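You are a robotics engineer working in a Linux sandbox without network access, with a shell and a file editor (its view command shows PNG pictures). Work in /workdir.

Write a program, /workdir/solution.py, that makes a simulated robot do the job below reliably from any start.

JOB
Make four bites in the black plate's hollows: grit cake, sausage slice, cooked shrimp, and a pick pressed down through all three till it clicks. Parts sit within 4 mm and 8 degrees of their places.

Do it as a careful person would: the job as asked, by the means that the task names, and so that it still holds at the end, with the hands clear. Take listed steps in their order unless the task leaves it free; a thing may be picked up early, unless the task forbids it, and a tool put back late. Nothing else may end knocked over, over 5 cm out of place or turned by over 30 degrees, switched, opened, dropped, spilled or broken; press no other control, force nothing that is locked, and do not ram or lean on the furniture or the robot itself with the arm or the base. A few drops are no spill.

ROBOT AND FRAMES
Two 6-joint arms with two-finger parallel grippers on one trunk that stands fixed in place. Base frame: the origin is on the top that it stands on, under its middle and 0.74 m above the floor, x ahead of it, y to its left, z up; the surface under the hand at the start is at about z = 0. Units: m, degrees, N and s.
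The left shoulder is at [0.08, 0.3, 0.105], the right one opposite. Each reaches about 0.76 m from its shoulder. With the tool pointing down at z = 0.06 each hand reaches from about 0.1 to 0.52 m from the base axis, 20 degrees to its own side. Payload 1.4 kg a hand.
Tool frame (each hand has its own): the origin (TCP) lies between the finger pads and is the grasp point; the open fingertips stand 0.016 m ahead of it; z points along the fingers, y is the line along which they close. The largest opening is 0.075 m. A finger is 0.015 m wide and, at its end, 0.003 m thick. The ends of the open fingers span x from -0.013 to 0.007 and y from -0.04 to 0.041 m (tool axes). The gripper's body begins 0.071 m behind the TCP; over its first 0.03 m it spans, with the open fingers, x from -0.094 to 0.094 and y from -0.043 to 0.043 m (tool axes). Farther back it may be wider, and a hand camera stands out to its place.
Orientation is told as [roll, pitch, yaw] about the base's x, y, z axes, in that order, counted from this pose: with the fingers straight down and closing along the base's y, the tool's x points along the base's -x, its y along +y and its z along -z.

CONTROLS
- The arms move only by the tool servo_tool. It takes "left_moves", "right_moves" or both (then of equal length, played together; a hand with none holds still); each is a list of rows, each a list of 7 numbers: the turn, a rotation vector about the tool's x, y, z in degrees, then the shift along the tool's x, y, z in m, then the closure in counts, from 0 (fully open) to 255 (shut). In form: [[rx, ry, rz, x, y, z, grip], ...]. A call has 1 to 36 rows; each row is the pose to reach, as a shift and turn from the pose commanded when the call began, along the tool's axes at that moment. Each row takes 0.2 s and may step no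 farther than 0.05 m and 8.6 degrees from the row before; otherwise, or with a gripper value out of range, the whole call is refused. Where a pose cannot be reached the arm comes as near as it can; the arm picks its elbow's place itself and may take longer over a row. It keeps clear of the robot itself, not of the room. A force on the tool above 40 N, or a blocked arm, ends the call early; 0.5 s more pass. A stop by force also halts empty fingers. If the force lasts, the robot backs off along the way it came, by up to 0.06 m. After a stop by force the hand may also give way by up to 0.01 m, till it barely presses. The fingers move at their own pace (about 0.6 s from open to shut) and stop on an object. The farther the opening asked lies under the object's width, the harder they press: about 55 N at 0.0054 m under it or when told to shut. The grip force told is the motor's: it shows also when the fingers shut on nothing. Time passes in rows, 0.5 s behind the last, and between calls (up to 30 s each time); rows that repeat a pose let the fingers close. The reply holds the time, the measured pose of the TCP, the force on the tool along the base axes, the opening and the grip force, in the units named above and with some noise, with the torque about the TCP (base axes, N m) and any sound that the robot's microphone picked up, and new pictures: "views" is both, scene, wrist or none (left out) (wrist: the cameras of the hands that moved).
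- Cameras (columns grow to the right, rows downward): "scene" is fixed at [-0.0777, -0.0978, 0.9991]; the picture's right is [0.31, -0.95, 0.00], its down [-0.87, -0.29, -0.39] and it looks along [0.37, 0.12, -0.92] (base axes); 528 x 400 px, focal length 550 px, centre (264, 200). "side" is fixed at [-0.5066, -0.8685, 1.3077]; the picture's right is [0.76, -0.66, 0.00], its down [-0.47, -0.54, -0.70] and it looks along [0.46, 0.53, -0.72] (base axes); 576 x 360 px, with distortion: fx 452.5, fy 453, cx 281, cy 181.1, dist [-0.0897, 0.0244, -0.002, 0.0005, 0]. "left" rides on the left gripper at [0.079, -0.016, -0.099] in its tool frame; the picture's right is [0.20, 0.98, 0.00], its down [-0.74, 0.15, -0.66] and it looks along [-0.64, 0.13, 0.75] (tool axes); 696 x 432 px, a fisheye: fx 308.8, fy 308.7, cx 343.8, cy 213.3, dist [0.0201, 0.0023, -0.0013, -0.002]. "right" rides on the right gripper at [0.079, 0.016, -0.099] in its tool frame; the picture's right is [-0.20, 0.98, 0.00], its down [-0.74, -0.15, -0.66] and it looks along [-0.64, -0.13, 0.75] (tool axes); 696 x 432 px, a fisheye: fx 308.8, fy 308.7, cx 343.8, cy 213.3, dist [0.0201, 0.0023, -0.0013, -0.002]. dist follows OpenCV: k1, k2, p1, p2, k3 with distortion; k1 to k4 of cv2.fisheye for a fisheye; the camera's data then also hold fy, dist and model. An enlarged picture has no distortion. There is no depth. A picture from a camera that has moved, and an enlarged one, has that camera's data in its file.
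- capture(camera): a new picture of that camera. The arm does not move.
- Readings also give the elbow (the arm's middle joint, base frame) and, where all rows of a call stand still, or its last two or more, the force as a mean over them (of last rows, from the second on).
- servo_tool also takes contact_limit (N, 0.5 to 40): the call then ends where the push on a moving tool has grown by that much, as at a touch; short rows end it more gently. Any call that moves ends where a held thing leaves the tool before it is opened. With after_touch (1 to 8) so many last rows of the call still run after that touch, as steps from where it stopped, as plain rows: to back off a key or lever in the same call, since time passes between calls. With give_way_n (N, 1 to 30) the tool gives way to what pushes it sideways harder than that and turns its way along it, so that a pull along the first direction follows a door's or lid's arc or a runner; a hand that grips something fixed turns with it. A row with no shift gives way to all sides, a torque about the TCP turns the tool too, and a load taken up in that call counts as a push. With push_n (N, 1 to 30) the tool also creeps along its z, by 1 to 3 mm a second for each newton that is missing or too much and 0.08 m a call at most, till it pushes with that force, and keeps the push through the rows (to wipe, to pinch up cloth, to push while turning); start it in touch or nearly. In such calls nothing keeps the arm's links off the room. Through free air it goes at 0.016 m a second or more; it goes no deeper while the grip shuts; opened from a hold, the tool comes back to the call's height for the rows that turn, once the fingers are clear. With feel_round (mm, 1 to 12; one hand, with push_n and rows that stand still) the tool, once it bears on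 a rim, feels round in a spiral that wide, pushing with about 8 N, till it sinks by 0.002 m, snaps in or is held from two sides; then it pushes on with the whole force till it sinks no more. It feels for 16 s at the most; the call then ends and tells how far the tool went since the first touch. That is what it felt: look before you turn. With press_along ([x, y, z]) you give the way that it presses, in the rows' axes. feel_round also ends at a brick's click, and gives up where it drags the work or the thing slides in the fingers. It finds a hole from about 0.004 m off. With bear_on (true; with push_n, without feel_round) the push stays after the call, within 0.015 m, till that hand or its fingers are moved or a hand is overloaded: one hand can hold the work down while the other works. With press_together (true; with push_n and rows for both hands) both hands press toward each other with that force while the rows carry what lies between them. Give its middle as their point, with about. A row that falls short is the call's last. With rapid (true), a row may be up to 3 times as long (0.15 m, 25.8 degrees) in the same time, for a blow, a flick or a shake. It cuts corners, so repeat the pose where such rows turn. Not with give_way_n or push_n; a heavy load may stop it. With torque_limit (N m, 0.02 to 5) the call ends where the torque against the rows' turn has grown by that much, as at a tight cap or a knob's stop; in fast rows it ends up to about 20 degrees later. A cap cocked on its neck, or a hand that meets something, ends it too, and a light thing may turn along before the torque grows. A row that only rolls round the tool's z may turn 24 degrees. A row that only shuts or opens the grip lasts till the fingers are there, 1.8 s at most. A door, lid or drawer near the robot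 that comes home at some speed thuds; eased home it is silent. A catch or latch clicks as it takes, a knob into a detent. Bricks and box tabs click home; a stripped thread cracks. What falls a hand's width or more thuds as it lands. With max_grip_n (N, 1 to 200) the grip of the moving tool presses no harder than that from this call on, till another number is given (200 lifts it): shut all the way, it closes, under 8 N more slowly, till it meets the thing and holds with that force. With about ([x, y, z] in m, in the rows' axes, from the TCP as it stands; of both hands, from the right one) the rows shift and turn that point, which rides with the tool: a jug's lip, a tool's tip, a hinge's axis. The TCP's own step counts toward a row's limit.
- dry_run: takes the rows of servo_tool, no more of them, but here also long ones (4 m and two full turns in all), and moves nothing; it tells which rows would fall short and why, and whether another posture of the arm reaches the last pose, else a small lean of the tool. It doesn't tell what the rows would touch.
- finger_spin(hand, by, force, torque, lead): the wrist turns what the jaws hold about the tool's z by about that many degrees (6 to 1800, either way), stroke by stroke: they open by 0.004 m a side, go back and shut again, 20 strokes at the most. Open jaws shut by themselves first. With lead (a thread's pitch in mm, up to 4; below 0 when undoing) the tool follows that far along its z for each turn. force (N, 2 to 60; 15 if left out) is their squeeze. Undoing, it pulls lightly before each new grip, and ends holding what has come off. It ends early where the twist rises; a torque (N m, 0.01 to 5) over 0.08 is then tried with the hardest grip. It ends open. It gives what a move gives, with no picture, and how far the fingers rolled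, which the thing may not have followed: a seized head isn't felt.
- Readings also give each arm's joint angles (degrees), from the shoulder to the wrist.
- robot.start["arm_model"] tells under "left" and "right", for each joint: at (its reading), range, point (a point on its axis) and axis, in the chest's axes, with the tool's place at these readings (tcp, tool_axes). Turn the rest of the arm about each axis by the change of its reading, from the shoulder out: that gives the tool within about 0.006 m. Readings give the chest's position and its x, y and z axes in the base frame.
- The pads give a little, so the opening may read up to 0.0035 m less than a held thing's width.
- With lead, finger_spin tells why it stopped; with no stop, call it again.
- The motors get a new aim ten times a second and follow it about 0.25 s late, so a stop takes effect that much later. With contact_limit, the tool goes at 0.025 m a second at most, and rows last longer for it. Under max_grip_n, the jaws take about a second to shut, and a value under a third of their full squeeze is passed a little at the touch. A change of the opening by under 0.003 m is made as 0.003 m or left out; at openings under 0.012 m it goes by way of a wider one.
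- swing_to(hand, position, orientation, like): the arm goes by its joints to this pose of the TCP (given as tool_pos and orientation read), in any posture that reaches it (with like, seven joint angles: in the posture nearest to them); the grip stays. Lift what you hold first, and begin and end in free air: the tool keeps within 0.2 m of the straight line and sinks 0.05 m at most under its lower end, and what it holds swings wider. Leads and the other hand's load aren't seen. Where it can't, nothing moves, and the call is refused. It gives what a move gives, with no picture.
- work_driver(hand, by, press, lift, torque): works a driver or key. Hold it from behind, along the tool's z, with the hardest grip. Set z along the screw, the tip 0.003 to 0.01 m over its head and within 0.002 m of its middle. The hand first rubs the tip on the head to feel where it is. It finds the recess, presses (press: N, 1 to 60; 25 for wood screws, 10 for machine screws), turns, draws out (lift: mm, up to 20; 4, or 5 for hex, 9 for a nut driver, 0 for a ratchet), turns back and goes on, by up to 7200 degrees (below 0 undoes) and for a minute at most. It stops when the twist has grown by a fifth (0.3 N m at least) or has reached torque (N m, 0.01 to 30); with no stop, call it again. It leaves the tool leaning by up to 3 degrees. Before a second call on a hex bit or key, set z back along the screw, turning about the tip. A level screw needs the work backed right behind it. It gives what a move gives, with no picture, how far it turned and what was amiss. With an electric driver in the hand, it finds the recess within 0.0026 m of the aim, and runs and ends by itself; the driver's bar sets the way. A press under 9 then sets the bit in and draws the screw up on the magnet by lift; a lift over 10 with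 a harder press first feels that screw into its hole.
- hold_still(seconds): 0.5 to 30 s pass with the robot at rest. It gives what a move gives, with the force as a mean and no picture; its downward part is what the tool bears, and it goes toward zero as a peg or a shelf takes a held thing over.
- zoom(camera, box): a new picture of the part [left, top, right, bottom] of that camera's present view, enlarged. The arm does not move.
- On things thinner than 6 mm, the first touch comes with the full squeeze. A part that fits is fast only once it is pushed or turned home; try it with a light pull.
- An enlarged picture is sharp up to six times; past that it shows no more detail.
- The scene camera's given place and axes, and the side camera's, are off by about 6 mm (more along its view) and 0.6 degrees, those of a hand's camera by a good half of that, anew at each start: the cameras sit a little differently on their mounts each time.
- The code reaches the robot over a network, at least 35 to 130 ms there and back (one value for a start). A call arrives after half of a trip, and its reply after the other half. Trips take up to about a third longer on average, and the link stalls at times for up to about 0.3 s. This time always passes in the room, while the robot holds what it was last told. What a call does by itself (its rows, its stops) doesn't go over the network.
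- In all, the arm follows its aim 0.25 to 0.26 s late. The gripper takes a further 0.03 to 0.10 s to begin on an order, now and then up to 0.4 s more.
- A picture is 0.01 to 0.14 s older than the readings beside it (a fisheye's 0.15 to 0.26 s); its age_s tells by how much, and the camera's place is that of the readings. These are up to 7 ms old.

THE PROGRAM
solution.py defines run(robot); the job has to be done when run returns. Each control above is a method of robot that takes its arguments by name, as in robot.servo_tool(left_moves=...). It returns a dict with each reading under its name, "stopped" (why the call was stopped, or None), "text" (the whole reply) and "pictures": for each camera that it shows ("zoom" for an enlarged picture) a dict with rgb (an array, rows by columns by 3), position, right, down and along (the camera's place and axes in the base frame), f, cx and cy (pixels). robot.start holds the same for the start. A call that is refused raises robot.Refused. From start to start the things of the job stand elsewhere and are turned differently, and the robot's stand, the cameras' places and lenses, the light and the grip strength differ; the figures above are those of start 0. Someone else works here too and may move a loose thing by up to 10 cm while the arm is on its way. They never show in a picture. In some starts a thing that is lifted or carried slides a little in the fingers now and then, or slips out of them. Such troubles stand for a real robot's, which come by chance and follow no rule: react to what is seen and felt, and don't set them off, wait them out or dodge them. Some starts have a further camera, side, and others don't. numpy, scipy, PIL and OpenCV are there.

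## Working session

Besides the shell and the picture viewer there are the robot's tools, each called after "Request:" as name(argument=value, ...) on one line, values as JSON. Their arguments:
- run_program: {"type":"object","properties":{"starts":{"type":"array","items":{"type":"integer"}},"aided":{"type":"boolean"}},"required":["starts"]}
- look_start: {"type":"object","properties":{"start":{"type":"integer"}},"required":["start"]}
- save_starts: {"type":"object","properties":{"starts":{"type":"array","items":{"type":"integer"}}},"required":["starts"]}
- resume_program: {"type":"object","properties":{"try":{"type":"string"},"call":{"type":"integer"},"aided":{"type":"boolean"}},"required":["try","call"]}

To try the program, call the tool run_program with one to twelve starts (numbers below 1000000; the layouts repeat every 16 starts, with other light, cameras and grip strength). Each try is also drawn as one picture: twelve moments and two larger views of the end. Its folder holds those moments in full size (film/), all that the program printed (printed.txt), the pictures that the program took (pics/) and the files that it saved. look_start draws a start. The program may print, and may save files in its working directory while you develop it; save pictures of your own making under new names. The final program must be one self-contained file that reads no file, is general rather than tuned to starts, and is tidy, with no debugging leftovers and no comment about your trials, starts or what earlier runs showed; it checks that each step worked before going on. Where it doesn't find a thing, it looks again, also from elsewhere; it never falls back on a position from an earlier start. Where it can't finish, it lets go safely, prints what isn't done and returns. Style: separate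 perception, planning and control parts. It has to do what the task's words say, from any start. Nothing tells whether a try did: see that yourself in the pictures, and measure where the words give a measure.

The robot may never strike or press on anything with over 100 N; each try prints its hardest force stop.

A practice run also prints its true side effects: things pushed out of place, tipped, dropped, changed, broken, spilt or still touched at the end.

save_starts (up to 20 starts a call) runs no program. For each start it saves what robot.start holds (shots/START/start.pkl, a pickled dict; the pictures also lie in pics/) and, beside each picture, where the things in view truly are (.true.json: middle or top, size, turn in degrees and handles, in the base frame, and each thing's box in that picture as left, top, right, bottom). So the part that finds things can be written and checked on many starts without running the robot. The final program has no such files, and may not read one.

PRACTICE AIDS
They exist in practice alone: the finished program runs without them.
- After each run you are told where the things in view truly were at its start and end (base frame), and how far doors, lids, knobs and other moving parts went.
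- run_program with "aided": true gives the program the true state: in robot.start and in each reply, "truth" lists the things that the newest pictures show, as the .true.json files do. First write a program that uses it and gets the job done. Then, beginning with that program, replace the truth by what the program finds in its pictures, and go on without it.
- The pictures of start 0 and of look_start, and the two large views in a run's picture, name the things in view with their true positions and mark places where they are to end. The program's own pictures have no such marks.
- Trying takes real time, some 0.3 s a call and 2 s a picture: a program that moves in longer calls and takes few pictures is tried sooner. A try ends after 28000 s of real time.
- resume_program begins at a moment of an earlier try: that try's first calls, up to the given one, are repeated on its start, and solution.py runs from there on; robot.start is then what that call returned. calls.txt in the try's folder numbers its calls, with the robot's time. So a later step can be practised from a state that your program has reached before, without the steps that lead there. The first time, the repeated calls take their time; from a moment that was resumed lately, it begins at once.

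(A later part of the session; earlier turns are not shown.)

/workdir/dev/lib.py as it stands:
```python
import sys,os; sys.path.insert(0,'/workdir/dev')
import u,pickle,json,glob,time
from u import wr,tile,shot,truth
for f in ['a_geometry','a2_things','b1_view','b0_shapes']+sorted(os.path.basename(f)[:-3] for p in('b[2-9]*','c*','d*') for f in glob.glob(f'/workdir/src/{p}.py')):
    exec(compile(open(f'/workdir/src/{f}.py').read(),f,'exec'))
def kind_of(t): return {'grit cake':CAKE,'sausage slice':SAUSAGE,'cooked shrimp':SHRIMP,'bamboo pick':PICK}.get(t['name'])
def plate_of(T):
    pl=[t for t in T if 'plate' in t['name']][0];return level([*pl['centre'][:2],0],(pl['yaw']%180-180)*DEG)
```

```bash
cd /workdir && cat src/c1_kinematics.py src/c2_room.py src/c3_world.py
```

```text
# ======================================================================================== planning

HAND_WEIGHT = np.array([-0.03, 0, -0.1])  # where it acts, in tool axes
SAG = np.array([0, 1.6, -0.7, 6.5, 9.8, 0]) * DEG  # of each joint, for a metre of that weight's lever


class Kinematics:
    """One arm. Its angles are azimuth, shoulder, elbow, wrist pitch, wrist yaw and roll.

    forward and inverse go by the maker's model, as the readings do; tool and solve add the arm's own errors.
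    """

    def __init__(self, model, chest):
        moving = np.ptp(model["range"], axis=1) > 0
        points = np.array(model["point"])[moving] + chest
        axes = np.array(model["axis"])[moving]
        tool = frame(np.add(model["tcp"], chest), turn(turn_vector(np.transpose(model["tool_axes"]))))
        wrist = points[5] + axes[5] * ((points[4] - points[5]) @ axes[5])
        self.base = points[0] * [1, 1, 0]
        self.shoulder = np.linalg.norm((points[1] - self.base)[:2]), points[1, 2]
        self.links = np.linalg.norm(np.diff([*points[1:4], wrist], axis=0), axis=1)
        self.hand = tool[:3, :3].T @ (origin(tool) - wrist)
        self.set_errors(USUAL_ERRORS[:6], USUAL_ERRORS[6:12])
        angles = self.inverse(tool)
        signs = np.sign(np.sum(self.jacobian(angles)[3:].T * axes, axis=1))
        travel = (np.array(model["range"]).T - model["at"])[:, moving] * DEG
        self.low, self.high = np.sort(angles + signs * travel, axis=0)

    @staticmethod
    def bearings(azimuth):
        cos, sin = np.cos(azimuth), np.sin(azimuth)
        return np.stack([cos, sin, 0 * cos], -1), np.stack([-sin, cos, 0 * cos], -1)

    def chain(self, angles):
        """The tool's pose, the joints (shoulder, elbow, forearm's end, wrist) and the wrist's outward side."""
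        out, across = self.bearings(angles[..., 0])
        joints = [self.base + self.shoulder[0] * out + self.shoulder[1] * UP]
        for index, length in enumerate(self.links):
            pitch = angles[..., 1:index + 2].sum(-1, keepdims=True)
            along = np.sin(pitch) * out + np.cos(pitch) * UP
            joints.append(joints[-1] + length * along)
        normal = np.cos(pitch) * out - np.sin(pitch) * UP
        yaw, roll = angles[..., 4:5], angles[..., 5:6]
        z = np.cos(yaw) * along + np.sin(yaw) * across
        x = np.cos(roll) * normal - np.sin(roll) * np.cross(z, normal)
        axes = np.stack([x, np.cross(z, x), z], -1)
        return frame(joints[-1] + axes @ self.hand, axes), joints, -normal

    def forward(self, angles):
        return self.chain(angles)[0]

    def inverse(self, tool):
        """The angles for tool poses; NaN where the arm is too short."""
        x, y, z = (tool[..., :3, index] for index in range(3))
        wrist = origin(tool) - tool[..., :3, :3] @ self.hand - self.base
        azimuth = np.arctan2(wrist[..., 1], wrist[..., 0])
        out, across = self.bearings(azimuth)
        pitch = np.arctan2(np.sum(z * out, -1), z[..., 2]) % (2 * np.pi)
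        upper, fore, last = self.links
        reach = np.sum(wrist * out, -1) - last * np.sin(pitch) - self.shoulder[0]
        rise = wrist[..., 2] - last * np.cos(pitch) - self.shoulder[1]
        cosine = (reach ** 2 + rise ** 2 - upper ** 2 - fore ** 2) / (2 * upper * fore)
        elbow = np.arccos(np.where(abs(cosine) < 1, cosine, np.nan))
        shoulder = np.arctan2(reach, rise) - np.arctan2(fore * np.sin(elbow), upper + fore * cosine)
        normal = np.cos(pitch)[..., None] * out - np.sin(pitch)[..., None] * UP
        return np.stack([azimuth, shoulder, elbow, pitch - shoulder - elbow, np.arcsin(np.sum(z * across, -1)),
                         np.arctan2(np.sum(normal * y, -1), np.sum(normal * x, -1))], -1)

    def jacobian(self, angles):
        return difference(self.forward(angles + 1e-5 * np.eye(6)), self.forward(angles)).T / 1e-5

    def set_errors(self, offsets, foot_step):
        self.offsets, self.stand = offsets, nudged(frame(self.base), foot_step) @ frame(-self.base)

    def sag(self, angles):
        tool, joints, outward = self.chain(angles)
        weight, across = origin(tool @ frame(HAND_WEIGHT)), self.bearings(angles[..., 0])[1]
        levers = [np.sum(np.cross(joint - weight, UP) * axis, -1) for joint, axis in zip(joints, [across] * 3 + [outward])]
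        return SAG * np.stack([0 * levers[0], *levers, 0 * levers[0]], -1)

    def true(self, read):
        return read + self.offsets + self.sag(read)

    def tool(self, read):
        """Where the tool truly is at these readings."""
        return self.stand @ self.forward(self.true(read))

    def solve(self, tool):
        """The readings at which the tool is truly at this pose."""
        read = self.inverse(inverse(self.stand) @ tool) - self.offsets
        return read - self.sag(read)

    def margin(self, angles):
        """How far the nearest joint is from its end; negative out of reach."""
        return np.nan_to_num(np.minimum(angles - self.low, self.high - angles).min(-1), nan=-1.0)


Prism = namedtuple("Prism", "pose half corner")

# Balls that stand in for the left hand: x, y, z in tool axes, radius, wanted clearance. A finger's y counts from its pad.
FINGER_BALLS = np.array([
    [0.004, 0.002, 0.014, 0.002, 0.002], [-0.005, 0.002, 0.014, 0.002, 0.002], [0.003, 0.004, 0.003, 0.004, 0.008],
    [-0.016, 0.004, 0.002, 0.004, 0.008], [0.0, 0.006, -0.018, 0.007, 0.015], [-0.03, 0.006, -0.02, 0.007, 0.015],
    [-0.005, 0.012, -0.04, 0.012, 0.02], [-0.028, 0.011, -0.04, 0.011, 0.02], [-0.05, 0.01, -0.04, 0.011, 0.02],
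    [-0.01, 0.026, -0.065, 0.018, 0.025], [-0.044, 0.026, -0.065, 0.018, 0.025], [-0.078, 0.026, -0.065, 0.018, 0.025],
    [-0.078, 0.004, -0.064, 0.016, 0.025]])
BODY_BALLS = np.array([
    [-0.044, 0, -0.09, 0.048, 0.025], [-0.044, 0, -0.14, 0.035, 0.025], [-0.044, 0, -0.18, 0.04, 0.025],
    [0.015, 0, -0.115, 0.015, 0.025], [0.05, -0.005, -0.11, 0.016, 0.025], [0.088, -0.016, -0.108, 0.02, 0.025]])
CLUTTER_HEIGHT = 0.12
LEAST_ROOM = 0.2
JOINT_MARGIN = 3 * DEG


def block(pose, length, width, height, corner=0.0):
    """A box with rounded upright edges that stands on pose."""
    return Prism(pose @ frame([0, 0, height / 2]), np.array([length, width, height]) / 2, corner)


def post(pose, radius, height):
    return block(pose, 2 * radius, 2 * radius, height, radius)


def upright_distance(flat, upright):
    return np.hypot(np.maximum(flat, 0), np.maximum(upright, 0)) + np.minimum(np.maximum(flat, upright), 0)


def robot_prisms(arms, own=None):
    """The mast, both arms' feet and, but for the one that moves, the arms as they are parked."""
    feet = [level(apply(arm.stand, arm.base) * [1, 1, 0]) for arm in arms]
    mast = level(np.mean([origin(foot) - arm.base for arm, foot in zip(arms, feet)], axis=0))
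    prisms = [post(mast, 0.055, 0.05), post(mast, 0.04, 0.11), post(mast @ frame(axes=turn([0, -15 * DEG, 0])), 0.03, 0.8)]
    for arm, foot in zip(arms, feet):
        prisms += [block(foot, 0.072, 0.2, 0.006), post(foot, 0.04, 0.11)]
        if arm is not own:
            prisms += [post(shifted(foot, 0.05 * UP), 0.055, 0.1), post(shifted(foot, 0.15 * UP), 0.11, 0.3)]
    return prisms


def prism_distance(prisms, points):
    """From points to the nearest prism."""
    nearest = np.inf
    for pose, half, corner in prisms:
        beyond = abs(apply(inverse(pose), points)) - half
        flat = upright_distance(beyond[..., 0] + corner, beyond[..., 1] + corner) - corner
        nearest = np.minimum(nearest, upright_distance(flat, beyond[..., 2]))
    return nearest


class Space:
    """What one arm must keep clear of.

    clutter is a top view of the distance to things that are no part of the job; shunned are postures that went badly.
    """

    def __init__(self, kinematics, prisms, clutter=None, shunned=()):
        self.kinematics, self.prisms, self.clutter, self.shunned = kinematics, prisms, clutter, shunned

    def balls(self, angles, opening, load):
        """Centres for each posture, radii and wanted clearances; then shoulder and elbow."""
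        tool, joints, outward = self.kinematics.chain(self.kinematics.true(angles))
        finger = FINGER_BALLS + [0, opening / 2, 0, 0, 0]
        body = BODY_BALLS * [1, np.sign(self.kinematics.base[1]), 1, 1, 1]
        hand = np.vstack([finger, finger * [1, -1, 1, 1, 1], body, *load])
        _, elbow, fore, wrist = joints
        arm = np.stack([wrist + 0.062 * outward, fore, *np.linspace(fore, elbow, 5)[1:]], -2)
        sizes = np.vstack([hand[:, 3:], np.tile([0.043, 0.025], (arm.shape[-2], 1))])
        centres = apply(self.kinematics.stand, np.concatenate([apply(tool, hand[:, :3]), arm], -2))
        return centres, sizes[:, 0], sizes[:, 1], apply(self.kinematics.stand, joints[:2])

    def rate(self, angles, opening, load=()):
        """For each posture the room at its tightest spot (1 is ample) and a cost for being near things."""
        room, cost = np.full(len(angles), -1.0), np.full(len(angles), np.inf)
        within = self.kinematics.margin(angles) > JOINT_MARGIN
        if within.any():
            centres, radii, wanted, (shoulder, elbow) = self.balls(angles[within], opening, load)
            distance = np.minimum(prism_distance(self.prisms, centres), centres[..., 2])
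            upper, from_shoulder = (elbow - shoulder)[:, None], centres[:, :-4] - shoulder[:, None]
            share = np.clip(np.sum(from_shoulder * upper, -1) / np.sum(upper ** 2, -1), 0, 1)
            to_upper_arm = np.linalg.norm(from_shoulder - share[..., None] * upper, axis=-1) - 0.046
            distance[:, :-4] = np.minimum(distance[:, :-4], to_upper_arm)
            room[within] = ((distance - radii) / wanted).min(-1)
            cost[within] = 4 * np.clip(1 - room[within], 0, None) ** 2
            if self.clutter is not None:
                aside = sample(self.clutter, TopView.cells(centres), 1.0)
                free = upright_distance(aside, centres[..., 2] - CLUTTER_HEIGHT) - radii
                cost[within] += np.clip((0.02 - free.min(-1)) / 0.05, 0, 2)
        return room, cost


def parked(kinematics):
    """The arm folded up high and turned to its own side."""
    return np.array([100 * np.sign(kinematics.base[1]), -20, 90, 70, 0, 0]) * DEG


def lookout(kinematics, azimuth):
    """A posture from which the hand's camera looks down on the table; azimuth counts towards the arm's own side."""
    side = np.sign(kinematics.base[1])
    return np.array([azimuth * side, -20 * DEG, 95 * DEG, 95 * DEG, 0, 90 * DEG * side])


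def raised(kinematics, angles, height):
    """A posture with the tool higher up, leaning outward as far as the joints ask."""
    tool = kinematics.tool(angles)
    _, across = kinematics.bearings(angles[0])
    steps = np.array([np.r_[height * UP, -lean * DEG * across] for lean in range(0, 60, 5)])
    postures = kinematics.solve(nudged(tool, steps))
    return postures[kinematics.margin(postures) > 2 * JOINT_MARGIN][:1]


def plan_route(space, start, goal, opening, load, barred_leg):
    """Postures that lead from start to goal by straight lines in the joints, or None.

    barred_leg tells the first leg of a route that the robot itself would not allow, if any.
    """
    kinematics = space.kinematics
    ends = np.array([start, goal])
    postures = [ends] + [raised(kinematics, end, height) for end in ends for height in (0.035, 0.07, 0.13)]
    postures += [[[azimuth, -15 * DEG, elbow * DEG, 70 * DEG, 0, roll]] for elbow in (85, 105)
                 for azimuth, roll in (*ends[:, [0, 5]], ends[:, [0, 5]].mean(0))]
    postures = np.vstack(postures)
    least = min(LEAST_ROOM, space.rate(ends, opening, load)[0].clip(-0.9).min() - 0.05)
    costs = np.zeros((len(postures),) * 2)
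    for first, second in itertools.combinations(range(len(postures)), 2):
        span = np.linalg.norm((postures[second] - postures[first]) * [1, 1, 1, 0.6, 0.5, 0.4])
        line = np.linspace(postures[first], postures[second], 4 + int(span / 0.06))[1:-1]
        room, cost = space.rate(line, opening, load)
        if room.min() > least:
            costs[first, second] = 0.1 + span + cost.max() + cost.mean()
        if second == 1 and room.min() > 1 and cost.max() == 0 and barred_leg(ends) is None:
            return ends
    for _ in range(20):
        _, before = dijkstra(costs, directed=False, indices=1, return_predecessors=True)
        if before[0] < 0:
            break
        route = [0]
        while route[-1] != 1:
            route.append(before[route[-1]])
        leg = barred_leg(postures[route])
        if leg is None:
            return postures[route]
        costs[tuple(sorted(route[leg:leg + 2]))] = 0
    return None


class World:
    """What is known of the table, in the scene camera's reckoning. A bite's parts have their poses in its hollow's frame."""

    def __init__(self, arms):
        self.arms = arms
        self.plate, self.card, self.clutter = None, None, None
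        self.loose, self.stands, self.spots = [], [], []
        self.bites = [[] for _ in HOLLOWS]
        self.shunned = {arm: [] for arm in arms}
        self.retakes = Counter()

    def site(self, hollow):
        return self.plate @ frame(HOLLOWS[hollow])

    def stack(self, hollow):
        return [Part(part.kind, self.site(hollow) @ part.pose) for part in self.bites[hollow]]

    def placed(self):
        return [part for hollow in range(len(HOLLOWS)) for part in self.stack(hollow)]

    def lacking(self, kind):
        return [hollow for hollow, bite in enumerate(self.bites) if len(bite) <= KINDS.index(kind)]

    def short_of(self, kind):
        return sum(part.kind is kind for part in self.loose) < len(self.lacking(kind))

    def next_step(self):
        """The kind of part that the card asks for next and the hollows that it may go to; None when all is done."""
        for kind, hollows in STEPS:
            waiting = [hollow for hollow in self.lacking(kind) if hollow in hollows]
            if waiting:
                return kind, waiting
        return None

    def beyond_plate(self, points):
        local = apply(inverse(self.plate), points)
        return rounded_box(local[..., 0], local[..., 1], *PLATE_SIZE[:2] / 2, PLATE_CORNER)

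    def on_plate(self, part):
        return self.beyond_plate(origin(part.pose)) < 0.7 * part.kind.radius

    def ground(self, points, kind):
        """The height of what a part of this kind would lie on at these points; minus infinity for the table."""
        spots = frame(points)
        in_hollow = np.min([apart(spots, self.site(hollow)) for hollow in range(len(HOLLOWS))], axis=0) < HOLLOW_RADIUS
        heights = np.where(self.beyond_plate(points) < 0, origin(self.plate)[2] + np.where(in_hollow, CAKE.seat, PLATE_SIZE[2]), -np.inf)
        for part in self.placed() + self.loose:
            if KINDS.index(part.kind) < KINDS.index(kind):
                heights = np.where(apart(spots, part.pose) < part.kind.radius, np.maximum(heights, origin(part.pose)[2] + part.kind.height), heights)
        return heights

    def laid(self, part, eye):
        """The pose of a part that was seen from eye, moved along that line of sight until it lies on something."""
        kind, top = part.kind, origin(part.pose) + part.kind.height * UP
        underside = np.vstack([ring(share * kind.radius, 0, 24) for share in (0.3, 0.6, 0.92)])

        def at(height, slope=(0, 0)):
            place = top + (top - eye) * (height + kind.height - top[2]) / (top - eye)[2]
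            return frame(place, turn([slope[1], -slope[0], 0])) @ level(-kind.height * UP, heading(part.pose))

        for height in np.arange(0.045, 0.002, -0.001):
            ground = self.ground(origin(at(height)) + underside, kind)
            if ground.max() >= height:
                *slope, middle = linprog(UP, -(underside + UP), -ground.clip(0), bounds=[(-0.7, 0.7)] * 2 + [(0, None)]).x
                if middle >= height:
                    return at(min(middle, height + 0.001), slope)
        return at(np.clip(origin(part.pose)[2], -0.001, TRAY_FLOOR + 0.001))

    def strays(self):
        """The loose parts on the plate, topmost first."""
        return sorted(filter(self.on_plate, self.loose), key=lambda part: -origin(part.pose)[2])

    def move_plate(self, pose):
        for part in self.strays():
            part.pose = pose @ inverse(self.plate) @ part.pose
        self.plate = pose

    def accept(self, part, hollow):
        """A loose part that sits well becomes the top of that bite. Tells whether it did."""
        if not self.sits_well(part, hollow):
            return False
        self.loose.remove(part)
        self.bites[hollow].append(Part(part.kind, inverse(self.site(hollow)) @ part.pose))
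        return True

    def sits_well(self, part, hollow):
        """Whether a part lies safely within the job's limits, and so that a pick will pass. The margin shrinks with each retake."""
        goal, more = self.goal(part.kind, hollow), min(self.retakes[part.kind, hollow], 3)
        if part.kind in (CAKE, PICK):
            return apart(part.pose, goal) < 0.0027 + 0.0004 * more
        return apart(part.pose, self.site(hollow)) < 0.0027 + 0.0003 * more and apart(part.pose, goal) < 0.002 + 0.0005 * more and (
            part.kind is SAUSAGE or abs(wrap(heading(part.pose) - heading(goal))) < (5 + 0.7 * more) * DEG)

    def goal(self, kind, hollow):
        """A pick goes over the holes beneath it; a slice half way between the cake's hole and the hollow's middle."""
        holes = [origin(part.pose) for part in self.bites[hollow][:2]]
        marks = {PICK: holes, SAUSAGE: [*holes[:1], UP]}.get(kind) or [UP]
        return self.site(hollow) @ level([*np.mean(marks, axis=0)[:2], kind.seat], SHRIMP_TURN)

    def prisms(self, but=None, slack=0.003):
        """All things on the table but one, those that are less well known taken as wider by slack."""
        card = self.card @ frame(axes=turn([0, CARD_LEAN, 0])) @ frame([0.1, 0, 0])
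        prisms = [block(card, 0.2 + 2 * slack, CARD_WIDTH + 2 * slack, CARD_LENGTH),
                  block(self.card @ frame([WALL_BEHIND_CARD + 0.5, 0, 0]), 1, 3, 1),
                  block(self.plate, *PLATE_SIZE, PLATE_CORNER), *self.stands]
        prisms += [post(part.pose, part.kind.radius + slack, part.kind.height) for part in self.loose if part is not but]
        return prisms + [post(part.pose, part.kind.radius, part.kind.height) for part in self.placed()]

    def in_sight(self, part, eye):
        """Whether nothing of the parked robot stands between eye and a part."""
        return prism_distance(robot_prisms(self.arms), np.linspace(origin(part.pose), eye, 50)).min() > 0.04

    def space(self, kinematics, but=None, slack=0.003):
        return Space(kinematics, self.prisms(but, slack) + robot_prisms(self.arms, kinematics), self.clutter, self.shunned[kinematics])

    def map_table(self, tops):
        """Notes the holder and tray, the clutter and the free spots from top views, of which the first is the newest."""
        bare = tops[0].bare()
        self.stands = [stand for stand in self.stands if not sample(np.uint8(bare), TopView.cells(origin(stand.pose)[None]), 0)]
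        for part in self.loose:
            foot = level(origin(part.pose) * [1, 1, 0])
            if part.kind in STANDS and not self.on_plate(part) and all(apart(foot, stand.pose) > 0.01 for stand in self.stands):
                self.stands.append(post(foot, *STANDS[part.kind]))
        distance = prism_distance(self.prisms() + robot_prisms(self.arms), tops[0].points)
        clear = np.uint8((distance < 0.045) | np.any([top.bare() for top in tops], axis=0) | ~np.any([top.seen for top in tops], axis=0))
        outside, inside = (cv2.distanceTransform(mask, cv2.DIST_L2, 5) for mask in (clear, 1 - clear))
        self.clutter = np.minimum(outside - inside, 1000) * TopView.STEP
        free = np.minimum(cv2.distanceTransform(np.uint8(bare), cv2.DIST_L2, 5) * TopView.STEP, distance)
        between_arms = (abs(tops[0].points[..., 1]) < 0.3) & (abs(tops[0].points[..., 0] - 0.25) < 0.2)
        self.spots = [origin(pose) for pose, _ in tops[0].peaks([free * between_arms], 0.04, 0.07)]
```

```bash
cd /workdir && cat dev/trace.py dev/log.py dev/show.py; cat tmp/grips2.py
```

```text
# ---- dev trace
_KN={'grit cake':CAKE,'sausage slice':SAUSAGE,'cooked shrimp':SHRIMP,'bamboo pick':PICK}
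_U=np.array([1e3,1e3,1e3,1/DEG,1/DEG,1/DEG]);_G={}
def _f(x,n=1): return '['+' '.join('%.*f'%(n,v) for v in np.ravel(x))+']'
def P(*a):
    open('trace.txt','a').write('%d %.0f '%(_G['r'].n,_G['r'].clock)+' '.join(map(str,a))+'\n')
def _keep(tag,view,**k):
    LOG.append(dict(tag=tag,n=_G['r'].n,pose=view.pose,hidden=np.packbits(view.hidden),truth=_G['r'].truth,**k))
def _wrapf(name,after):
    f=globals()[name]
    def g(*a,**k):
        r=f(*a,**k);after(r,*a,**k);return r
    globals()[name]=g
def _wrapm(cls,name,after=None,before=None):
    f=getattr(cls,name)
    def g(*a,**k):
        if before: before(*a,**k)
        r=f(*a,**k)
        if after: after(r,*a,**k)
        return r
    setattr(cls,name,g)
def _true(kind,pose):
    """truth of the nearest such part relative to the true plate, in my plate frame; and mine"""
    T=_G['r'].truth;W=_G['job'].world
    if not T or W.plate is None: return ''
    for t in T:
        if 'plate' in t['name']: _G['plate']=level([*t['centre'][:2],0],(t['yaw']%180-180)*DEG)
    C=[t for t in T if _KN.get(t['name']) is kind]
    if not C or 'plate' not in _G: return ''
    mine=inverse(W.plate)@pose;loc=[apply(inverse(_G['plate']),[*t['centre'][:2],t['foot_top_z'][0]]) for t in C];i=np.argmin([np.linalg.norm(l-origin(mine)) for l in loc])
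    return 'vs true %s tilt %s'%(_f((origin(mine)-loc[i])*1e3),C[i].get('tilt'))+(' yaw %.0f'%(wrap(heading(mine)-C[i]['yaw']*DEG+heading(_G['plate']))/DEG) if kind is SHRIMP else '')
def _mp(r,view,part,reach,*a,**k):
    if reach==0.008 and r.score<0.6: return
    P('  measure',part.kind.name[:4],_f(origin(r.pose),3),'d',_f((difference(r.pose,part.pose)*_U)[[0,1,2,5]]),'sup %.2f'%r.score,'cand %.2f'%part.score,_true(r.kind,r.pose));_keep('part',view,kind=part.kind.name,prior=part.pose,reach=reach,result=r.pose,score=r.score)
def _mh(r,view,part,tool,opening):
    P('  held',part.kind.name[:4],'d(tool)',_f(difference(inverse(tool)@r.pose,inverse(tool)@part.pose)*_U),'sup %.2f'%r.score,'tilt %.1f'%(tilt(r.pose)/DEG),'grip %.1f'%max(a.squeeze for a in _G['job'].arms),_true(r.kind,r.pose));_keep('held',view,kind=part.kind.name,prior=part.pose,tool=tool,opening=opening,result=r.pose,score=r.score)
def _ml(r,view,plate):
    P('  plate d',_f(difference(r.pose,plate)*_U),'sup %.2f'%r.support);_keep('plate',view,prior=plate,result=r.pose)
_wrapf('measure_part',_mp);_wrapf('measure_held',_mh);_wrapf('measure_plate',_ml)
_wrapf('calibrate',lambda r,s,K,m,p,l:P('calib',_f(r[2]),'plate d',_f(difference(r[1],p)*_U),'off',_f(K.offsets/DEG)))
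_wrapm(Arm,'settle',lambda r,a,*b,**k:P('  settle',_f(r*_U),'calls',_G['r'].n-_G['n0']),lambda *a,**k:_G.update(n0=_G['r'].n))
def _fo(r,a,*b,**k):
    if _G.get('settling') and len(b[0]): _G['hist'].append((_f((a.aim-a.angles)/DEG,2),_f((b[0][-1]-a.angles)/DEG,2),_f(a.way,0),_f(_G['r'].last[a.name+'_ft_force'])))
_wrapm(Arm,'follow',_fo)
def _se(r,a,*b,**k):
    _G['settling']=False
    if len(_G['hist'])>6:
        P('     angles',_f(a.angles/DEG,0))
        for h in _G['hist']: P('     aim-read %s goal-read %s way %s F %s'%h)
_wrapm(Arm,'settle',_se,lambda *a,**k:_G.update(settling=True,hist=[]))
_wrapm(Arm,'first_barred',lambda r,a,q:r is None or P('  BARRED',a.name,r,'of',len(q),_f(q[r]/DEG,0),'%.3f'%a.opening))
_wrapm(Arm,'snapshot',lambda r,a:a.calibrated or LOG.append(dict(tag='cal',n=_G['r'].n,arm=a.name,angles=r.angles,opening=r.opening,mount=a.mount,plate=_G['job'].world.plate)))
_wrapm(Arm,'slide',lambda r,a,t,*s:s and P('  slide',_f(difference(a.tool,t)*_U)))
_wrapm(Arm,'shut',lambda r,a,f:P('  shut %.4f %.1f N'%(a.opening,a.squeeze)))
_wrapm(Arm,'press',lambda r,a,t,f:P('  press',r,_f(difference(a.tool,t)*_U),'calls',_G['r'].n-_G['n0']),lambda a,t,f:(_G.update(n0=_G['r'].n),P('  before press',_f(difference(a.tool,t)*_U))))
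_wrapm(Job,'choose',lambda m,*a:P('MOVE',m.part.kind.name,m.arm.name,_f(origin(m.part.pose),3),'->',m.hollow if m.spot is None else _f(origin(m.spot),3),'cost %.1f lean %.0f'%(m.cost,np.arccos(np.clip(-m.grip[2,2],-1,1))/DEG*np.sign(m.grip[2,0]+1e-9))))
def _sv(r,j):
    W=j.world;P('survey plate',_f(origin(W.plate),3),'%.1f'%(heading(W.plate)/DEG),'card',_f(origin(W.card),3),[sum(p.kind is k for p in W.loose) for k in KINDS],'spots',len(W.spots))
    cv2.imwrite('clutter%d.png'%_G['r'].n,np.uint8(np.clip(128+W.clutter*2000,0,255)).T[::-1,::-1])
_wrapm(Job,'survey',_sv)
def _acc(r,w,part,h):
    p=inverse(w.site(h))@part.pose
    P('PLACED' if r else 'LEFT LOOSE',part.kind.name,h,_f(origin(p)*1e3),'%.1f'%((heading(p)-SHRIMP_TURN)/DEG) if part.kind is SHRIMP else '')
_wrapm(World,'accept',_acc)
def _gc(j):
    if j.move: P('  get clear holding',j.move.part.kind.name,'opening %.4f'%j.move.arm.opening,'tool',_f(origin(j.move.arm.tool),3))
_wrapm(Job,'get_clear',None,_gc)
def _tr(r,j):
    for t in _G['r'].truth or []:
        if t['name'] in _KN and (t.get('tilt') or 0)>3: P('  TILTED',t['name'],_f(t['centre'],3),'foot/top',_f(t['foot_top_z'],3),'tilt',t.get('tilt'))
    P('  bites',[len(b) for b in j.world.bites],'strays',[(p.kind.name,_f(origin(p.pose),3)) for p in j.world.strays()])
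_wrapm(Job,'survey',_tr)
_wrapm(Job,'__init__',lambda r,j,robot:(_G.update(job=j),LOG.append(dict(tag='start',n=0,start={k:v for k,v in robot.start.items() if k!='pictures'}))))
_si=Setback.__init__
def _sb(s,m): _si(s,m);_G['settling']=False;P(type(s).__name__.upper(),m.replace('\n',' ')[:200])
Setback.__init__=_sb
_run=run
def run(robot):
    _G['r']=r=Spy(robot);t0=time.time()
    try: _run(r)
    except Exception: traceback.print_exc();P(traceback.format_exc())
    finally: save();print('calls',r.n,'clock',r.clock,'real %.0f cpu %.0f'%(time.time()-t0,time.process_time()))
MOST_SETBACKS=8


# ---- dev
import pickle, time, os, traceback
np.set_printoptions(suppress=True, linewidth=200, precision=3)
LOG = []
class Spy:
    def __init__(s, robot):
        s.r = robot; s.start = robot.start; s.Refused = robot.Refused; s.clock = 0; s.truth = robot.start.get('truth'); s.n = 0; s.last = robot.start
    def __getattr__(s, name):
        f = getattr(s.r, name)
        def call(**k):
            r = f(**k); s.n += 1; s.clock = r.get('clock', s.clock); s.last = r
            if r.get('truth'): s.truth = r['truth']
            x = [x for x in r['text'].split('\n') if not x.startswith(('left_', 'right_', 'chest', 'clock', 'taken')) and 'joints allow' not in x and 'times;' not in x and 'stops so far' not in x and not x.startswith('stopped in')]
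            if (x or r['stopped']) and name != 'dry_run': print('  !!', s.n, s.clock, name, x, r['stopped'])
            return r
        return call
def save(): pickle.dump(LOG, open('log.pkl', 'wb'))
import sys; sys.path.insert(0,"/workdir/dev")
from lib import *
KN={k.name:k for k in KINDS}
def pic_at(run,n):
    fs=sorted(glob.glob(f'{run}/pics/*_zoom.png'),key=lambda f:int(os.path.basename(f).split('_')[0]))
    k=sum(1 for c in open(run+'/calls.txt').read().split('\n') if c.endswith('zoom') and int(c.split()[0])<=n)
    return u.load(fs[k-1])
def view_of(run,l):
    p=pic_at(run,l['n']);v=View(p,l['pose']);v.hidden=np.unpackbits(l['hidden'])[:v.hidden.size].reshape(v.hidden.shape);v.colours=np.where(v.hidden[...,None],np.nan,v.colours);return v
def shape_of(l): return PLATE_SHAPE if l['tag']=='plate' else (HELD_SHAPES if l['tag']=='held' else SHAPES)[KN[l['kind']]]
def draw(v,shape,poses,size=460,crop=True,Z=2):
    im=np.uint8(np.clip(v.rgb*np.where(v.hidden[...,None],0.6,1.15),0,255));im=cv2.resize(im,None,fx=Z,fy=Z,interpolation=cv2.INTER_CUBIC);A=[]
    for pose,c in zip(poses,[(0,90,255),(0,255,0),(255,0,255)]):
        px=(v.project(apply(pose,shape.edges(v,pose)[0]))+0.5)*Z;A.append(px)
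        for q in px: cv2.circle(im,np.int32(q).tolist(),2,c,-1)
    if crop:
        A=np.vstack(A);m=(A.min(0)+A.max(0))/2;h=np.ptp(A,axis=0).max()*0.65+10
        im=cv2.warpAffine(im,np.array([[1,0,h-m[0]],[0,1,h-m[1]]]),(int(2*h),int(2*h)))
    return cv2.resize(im,(size,size),interpolation=cv2.INTER_AREA)
if __name__=='__main__':
    run=glob.glob(f'/workdir/runs/{sys.argv[1]}*')[0];L=pickle.load(open(run+'/log.pkl','rb'));ims=[]
    for n in map(int,sys.argv[2:]):
        for l in L:
            if l['n']==n and 'result' in l:
                im=draw(view_of(run,l),shape_of(l),[l['prior'],l['result']],crop=l['tag']!='plate');cv2.putText(im,'%d %s'%(n,l['tag']),(5,20),0,0.6,(255,255,255),2);ims.append(im)
    wr('/workdir/tmp/a.png',tile(ims,3))
import sys,re,glob
for kind in ('grit','sausage','shrimp'):
    print('==',kind)
    for f in sorted(glob.glob(f'runs/{sys.argv[1]}_*/trace.txt')):
        out=[];cur=None
        for l in open(f):
            if ' MOVE ' in l: cur=l.split()[3]==kind;arm='L' if ' left ' in l else 'R';first=True
            if cur and ' shut ' in l:
                m=re.search(r'shut ([\d.]+) ([-\d.]+)',l);out.append(('| '+arm if first else '')+'%.1f/%s'%(float(m[1])*1e3,m[2]));first=False
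            if cur and ' held ' in l: out.append('h'+re.search(r'grip ([\d.]+)',l)[1])
            if cur and 'left the tool' in l: out.append('SLIP')
        print(f.split('/')[1][9:],' '.join(out))
```

```bash
cd /workdir && sed -i "s/if cur and ' held ' in l:/if cur and ' held ' in l and 'grip' in l:/" tmp/grips2.py && python tmp/grips2.py 048; ls tmp | tail -50; ls runs | tail -20; tail -60 solution.py
```

```text
== grit
10 | R46.6/2.9 h2.9 h2.2 | L46.7/3.1 h2.4 SLIP | L46.6/3.3 h3.1 h2.9 | L45.4/3.2 h3.2 h2.9 | L46.9/2.3 46.7/2.4 h2.5 h2.6
11 | R43.6/6.2 h5.4 h5.9 | L46.5/2.5 h2.8 h2.8 | L47.2/2.1 46.1/3.5 h3.1 h3.2 | L44.6/4.2 h4.6 h4.2
12 | L46.6/2.9 h2.4 h2.8 | L48.4/2.6 h0.2 SLIP | L44.5/3.4 h3.4 h3.1 | L44.9/4.4 h4.4 h3.6 | L46.5/2.2 45.6/4.1 h4.2 h3.3
13 | L44.1/4.2 h4.2 h4.1 | L46.8/2.6 h2.9 h2.5 | L45.2/3.8 h4.1 h4.0 | R44.1/4.3 h3.7 h3.7
15 | L44.5/4.9 h5.7 h5.0 | L42.8/5.7 h5.9 h5.5 | L46.6/3.2 h2.8 h2.7 | L45.9/3.8 h4.2 h3.7
19 | L44.2/3.7 h3.3 h3.2 | L46.9/2.6 h2.5 h2.3 | L45.3/3.0 h2.9 h3.1 | L44.7/3.7 h3.8 h3.6
2 | L45.1/5.3 h4.9 h5.2 | L46.9/3.6 h3.4 h2.9 | L44.9/4.1 h3.7 h3.7 | L44.2/4.8 h4.5 h4.8
20 | L46.9/1.8 46.6/2.5 45.2/3.4 h2.9 h3.4 | L44.2/4.9 h5.0 h4.7 | R46.6/3.1 h3.3 h2.0 | L45.2/3.8 h4.1 h4.0
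27 | R46.4/2.5 h1.6 h2.8 | L46.8/2.8 45.6/3.4 h3.5 h3.5 | L46.4/2.7 h2.5 h2.7 | L45.2/3.0 h3.2 h4.0
36 | R46.7/3.1 h3.4 h3.7 | L48.1/5.1 h3.5 SLIP | L48.1/1.4 46.7/3.4 h2.9 h3.1 | L46.7/3.5 h2.9 h3.7 | L45.6/3.9 h4.4 h4.2
4 | L43.5/3.9 h3.9 h3.6 | L45.2/3.8 h3.1 h3.1 | L45.2/3.2 h2.9 h3.8 | R44.2/4.3 h4.3 h4.0
5 | L47.6/1.7 46.0/2.9 h3.3 h3.1 | L46.8/2.3 45.6/2.5 h2.8 h3.1 | L47.2/2.8 h2.2 SLIP | L46.4/2.9 h2.5 h2.3
== sausage
10 | L39.5/4.5 h4.5 h3.8 | L40.4/2.9 h2.9 h2.7 | R39.4/4.8 h4.7 h4.2 | L39.8/2.2 h2.4 h3.2
11 | L39.6/5.6 h5.1 h5.5 | R40.0/2.5 h2.5 h2.7 | L40.3/3.6 h2.7 h3.2
12 | L40.0/2.5 h2.8 h2.9 | L40.0/2.8 h2.4 h2.3 | R40.0/5.2 h5.6 h5.4 | R39.9/4.6 h5.8 h5.5
13 | L40.6/1.4 40.2/3.1 h3.9 h3.1 | R39.4/2.9 h3.0 h3.2 | R40.6/1.4 39.4/4.6 h4.5 h4.4 | L40.6/2.9 h2.9 h2.9
15 | L39.1/2.0 38.1/4.8 h5.2 h4.9 | L39.8/4.6 h4.3 h4.2 | L39.8/4.2 h4.3 h4.4 | L39.4/4.7 h4.7 h4.7 | R39.4/1.7 38.8/2.5 h2.7 h2.8 | L39.1/1.7 39.4/1.5 38.8/2.5 h2.6 h2.6
19 | L0.0/0.0 0.0/0.1 0.0/0.2 0.0/0.1 0.0/0.1 0.0/0.0 | L40.7/2.4 41.1/1.6 41.4/1.2 40.7/2.2 41.1/1.1 40.7/2.3 h2.6 h2.2 | R39.2/1.9 38.5/2.6 h2.4 h1.9 | L40.5/1.4 39.4/4.4 h4.2 h4.2 | L39.6/1.2 38.3/3.6 h3.8 h3.6 | R39.2/2.6 h2.7 h2.8 | R38.1/5.2 h5.2 h4.9
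2 | L37.7/5.2 h3.2 h3.6 | L39.6/4.9 h4.3 h3.4 | L40.6/1.4 39.4/4.1 h3.9 h4.0 | L39.9/2.4 39.4/3.0 h3.5 h3.0
20 | R40.5/4.4 h4.2 h4.2 | R38.8/6.9 h6.5 h6.5 | R40.1/5.7 h4.6 h4.8 | R40.1/1.0 39.4/3.1 h2.4 h1.6 | R40.5/1.2 39.4/5.1 h4.7 h5.2
27 | L39.8/1.8 39.4/2.3 h2.5 h2.7 | R40.2/3.0 h3.5 h3.5 | L39.4/5.6 h5.2 h5.7
36 | L40.2/3.2 h3.5 h3.9 | R40.2/3.2 h2.8 h3.3 | R40.0/4.9 h4.6 h4.6 | R37.8/5.1 h4.9 h4.9
4 | R39.8/4.1 h4.2 h3.7 | R40.1/4.5 h4.2 h4.4 | R39.8/4.0 h4.6 h4.2 | R40.1/0.9 39.1/1.4 38.8/3.3 h3.5 h3.3 | R39.1/3.1 h2.4 h2.8
5 | L39.4/4.8 h5.1 h5.1 | L39.8/5.6 h5.2 h5.3 | L40.2/2.4 h3.1 h2.8 | L40.6/1.4 39.4/4.6 h4.1 h4.3 | R40.2/3.4 h3.1 h3.8 | L40.2/4.6 h4.4 h4.0
== shrimp
10 | L39.7/1.6 38.5/3.9 h3.7 h4.3 | L39.4/3.0 h2.8 h2.9 | L38.9/3.8 h2.7 h2.6 | L39.8/1.7 39.4/2.2 39.6/2.5 39.1/2.5 h2.9 h2.1 | L38.8/3.6 h4.2 h3.5
11 | L39.3/1.6 38.7/2.8 h2.3 h2.8 | R39.0/3.5 h3.7 h3.5
12 | L39.4/2.4 h2.1 h2.5
13 | R39.4/1.4 38.2/4.6 h4.0 h4.3 | L39.0/2.8 h3.0 h3.3 | R39.8/1.3 38.6/4.1 h4.2 h4.7 | R39.0/2.8 h2.8 h3.4
15 | L40.1/1.8 39.4/2.8 h2.8 h2.5 | L39.4/2.8 h2.5 h2.8 | R40.1/1.7 38.8/3.7 h3.9 h4.1 | R39.4/2.6 h2.9 h2.7
19 | L39.2/3.5 h3.4 h2.6 | R39.6/2.7 h2.5 h2.5 | R39.8/2.1 39.6/2.7 h2.5 h2.6 | R39.8/1.8 39.4/2.7 h3.0 h3.3
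2 | L39.8/1.9 39.4/2.2 h2.8 h2.3 | L39.1/3.1 h2.9 h3.2 | L39.4/1.8 37.7/5.5 h5.3 h5.4 | L39.1/1.1 38.1/4.2 SLIP | L38.9/3.3 h3.7 h2.8 | L39.6/2.1 39.3/3.2 h3.1 h2.9
20 | R39.8/1.9 39.1/2.8 h3.3 h2.9 | R39.4/2.4 34.0/3.5 h5.0 h4.6 | R39.4/2.1 h1.8 h2.5 | R38.8/2.3 h2.7 h3.2
27 | R39.4/3.0 h3.4 h3.3
36 | R39.4/2.6 h3.1 h2.7 | R35.4/4.8 h4.6 h5.0 | R39.7/1.9 36.2/6.0 h5.9 h5.5 | R38.9/3.2 h2.9 h3.2
4 | R39.4/2.9 h3.4 h3.1 | R38.8/3.3 h3.7 h3.7 | R40.1/1.4 38.8/3.6 h16.8 h5.7 | R38.8/2.4 h2.1 h2.7
5 | L39.8/0.9 37.1/5.3 h5.1 h4.9 | L38.6/3.3 h3.4 h2.8 | L39.4/2.6 h2.6 h2.7 | R38.6/3.3 h3.5 h3.9
m3.png
mont.py
mounts.py
near.py
near2.py
near3.py
near4.py
near5.py
near6.py
near7.py
near8.py
o1.txt
o2.txt
ov.py
pk1.py
pk2.py
pk3.py
plan.py
plan2.py
plan3.py
plan4.py
plan5.py
plan6.py
plan7.py
plan8.py
plan9.py
pz.py
recal.py
rel1.py
run.py
sh1.py
sh2.py
shr.pkl
slide_exp.py
slides.py
sq.py
squash.py
src_ctx10a
src_ctx11a
src_ctx4
src_ctx5
src_ctx7a
src_ctx9a
st.py
t.py
t2.py
tail.py
takes.py
views.pkl
views.py
043_start1
044_start1
045_start1
046_start1
047_start1
048_start10
048_start11
048_start12
048_start13
048_start15
048_start19
048_start2
048_start20
048_start27
048_start36
048_start4
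048_start5
049_start1
050_start1
051_start1
import numpy as np
def run(robot):
    s=robot.start;arm=min(('left','right'),key=lambda a:s[a+'_tool_pos'][2])
    o=s[arm+'_opening'];print('start',arm,o,s[arm+'_grasp_force'])
    C=lambda o:int(round((0.075-o)/0.075*255))
    seen=set()
    def go(cs,z=None,**k):
        r=robot.servo_tool(**{arm+'_moves':[[0,0,0,0,0,0 if z is None else z*(i+1)/len(cs),c] for i,c in enumerate(cs)]},**k)
        go.o=r[arm+'_opening'];go.f=r[arm+'_grasp_force']
        if r['stopped'] and r['stopped'] not in seen: seen.add(r['stopped']);print(r['stopped'])
        return '%.1f/%.1f%s'%(go.o*1e3,go.f,'!' if r['stopped'] else '')
    W=0.0495 if o>0.06 else 0.0405
    print(go([C(W)]*2,max_grip_n=200))
    for lim,n in ((5,31),(5,20),(7.5,31),(3,31),(1,31),(12,31)):
      for d in (0.6,0.9,1.2,1.5,1.2,1.5,1.8):
        c=C(W-d*1e-3)
        print(lim,n,d,'asked %.1f'%(75-c*75/255),go([c-n]),go([c]*2,max_grip_n=lim),go([c]),go([c]))
    go([C(W+0.015)]*2)
```

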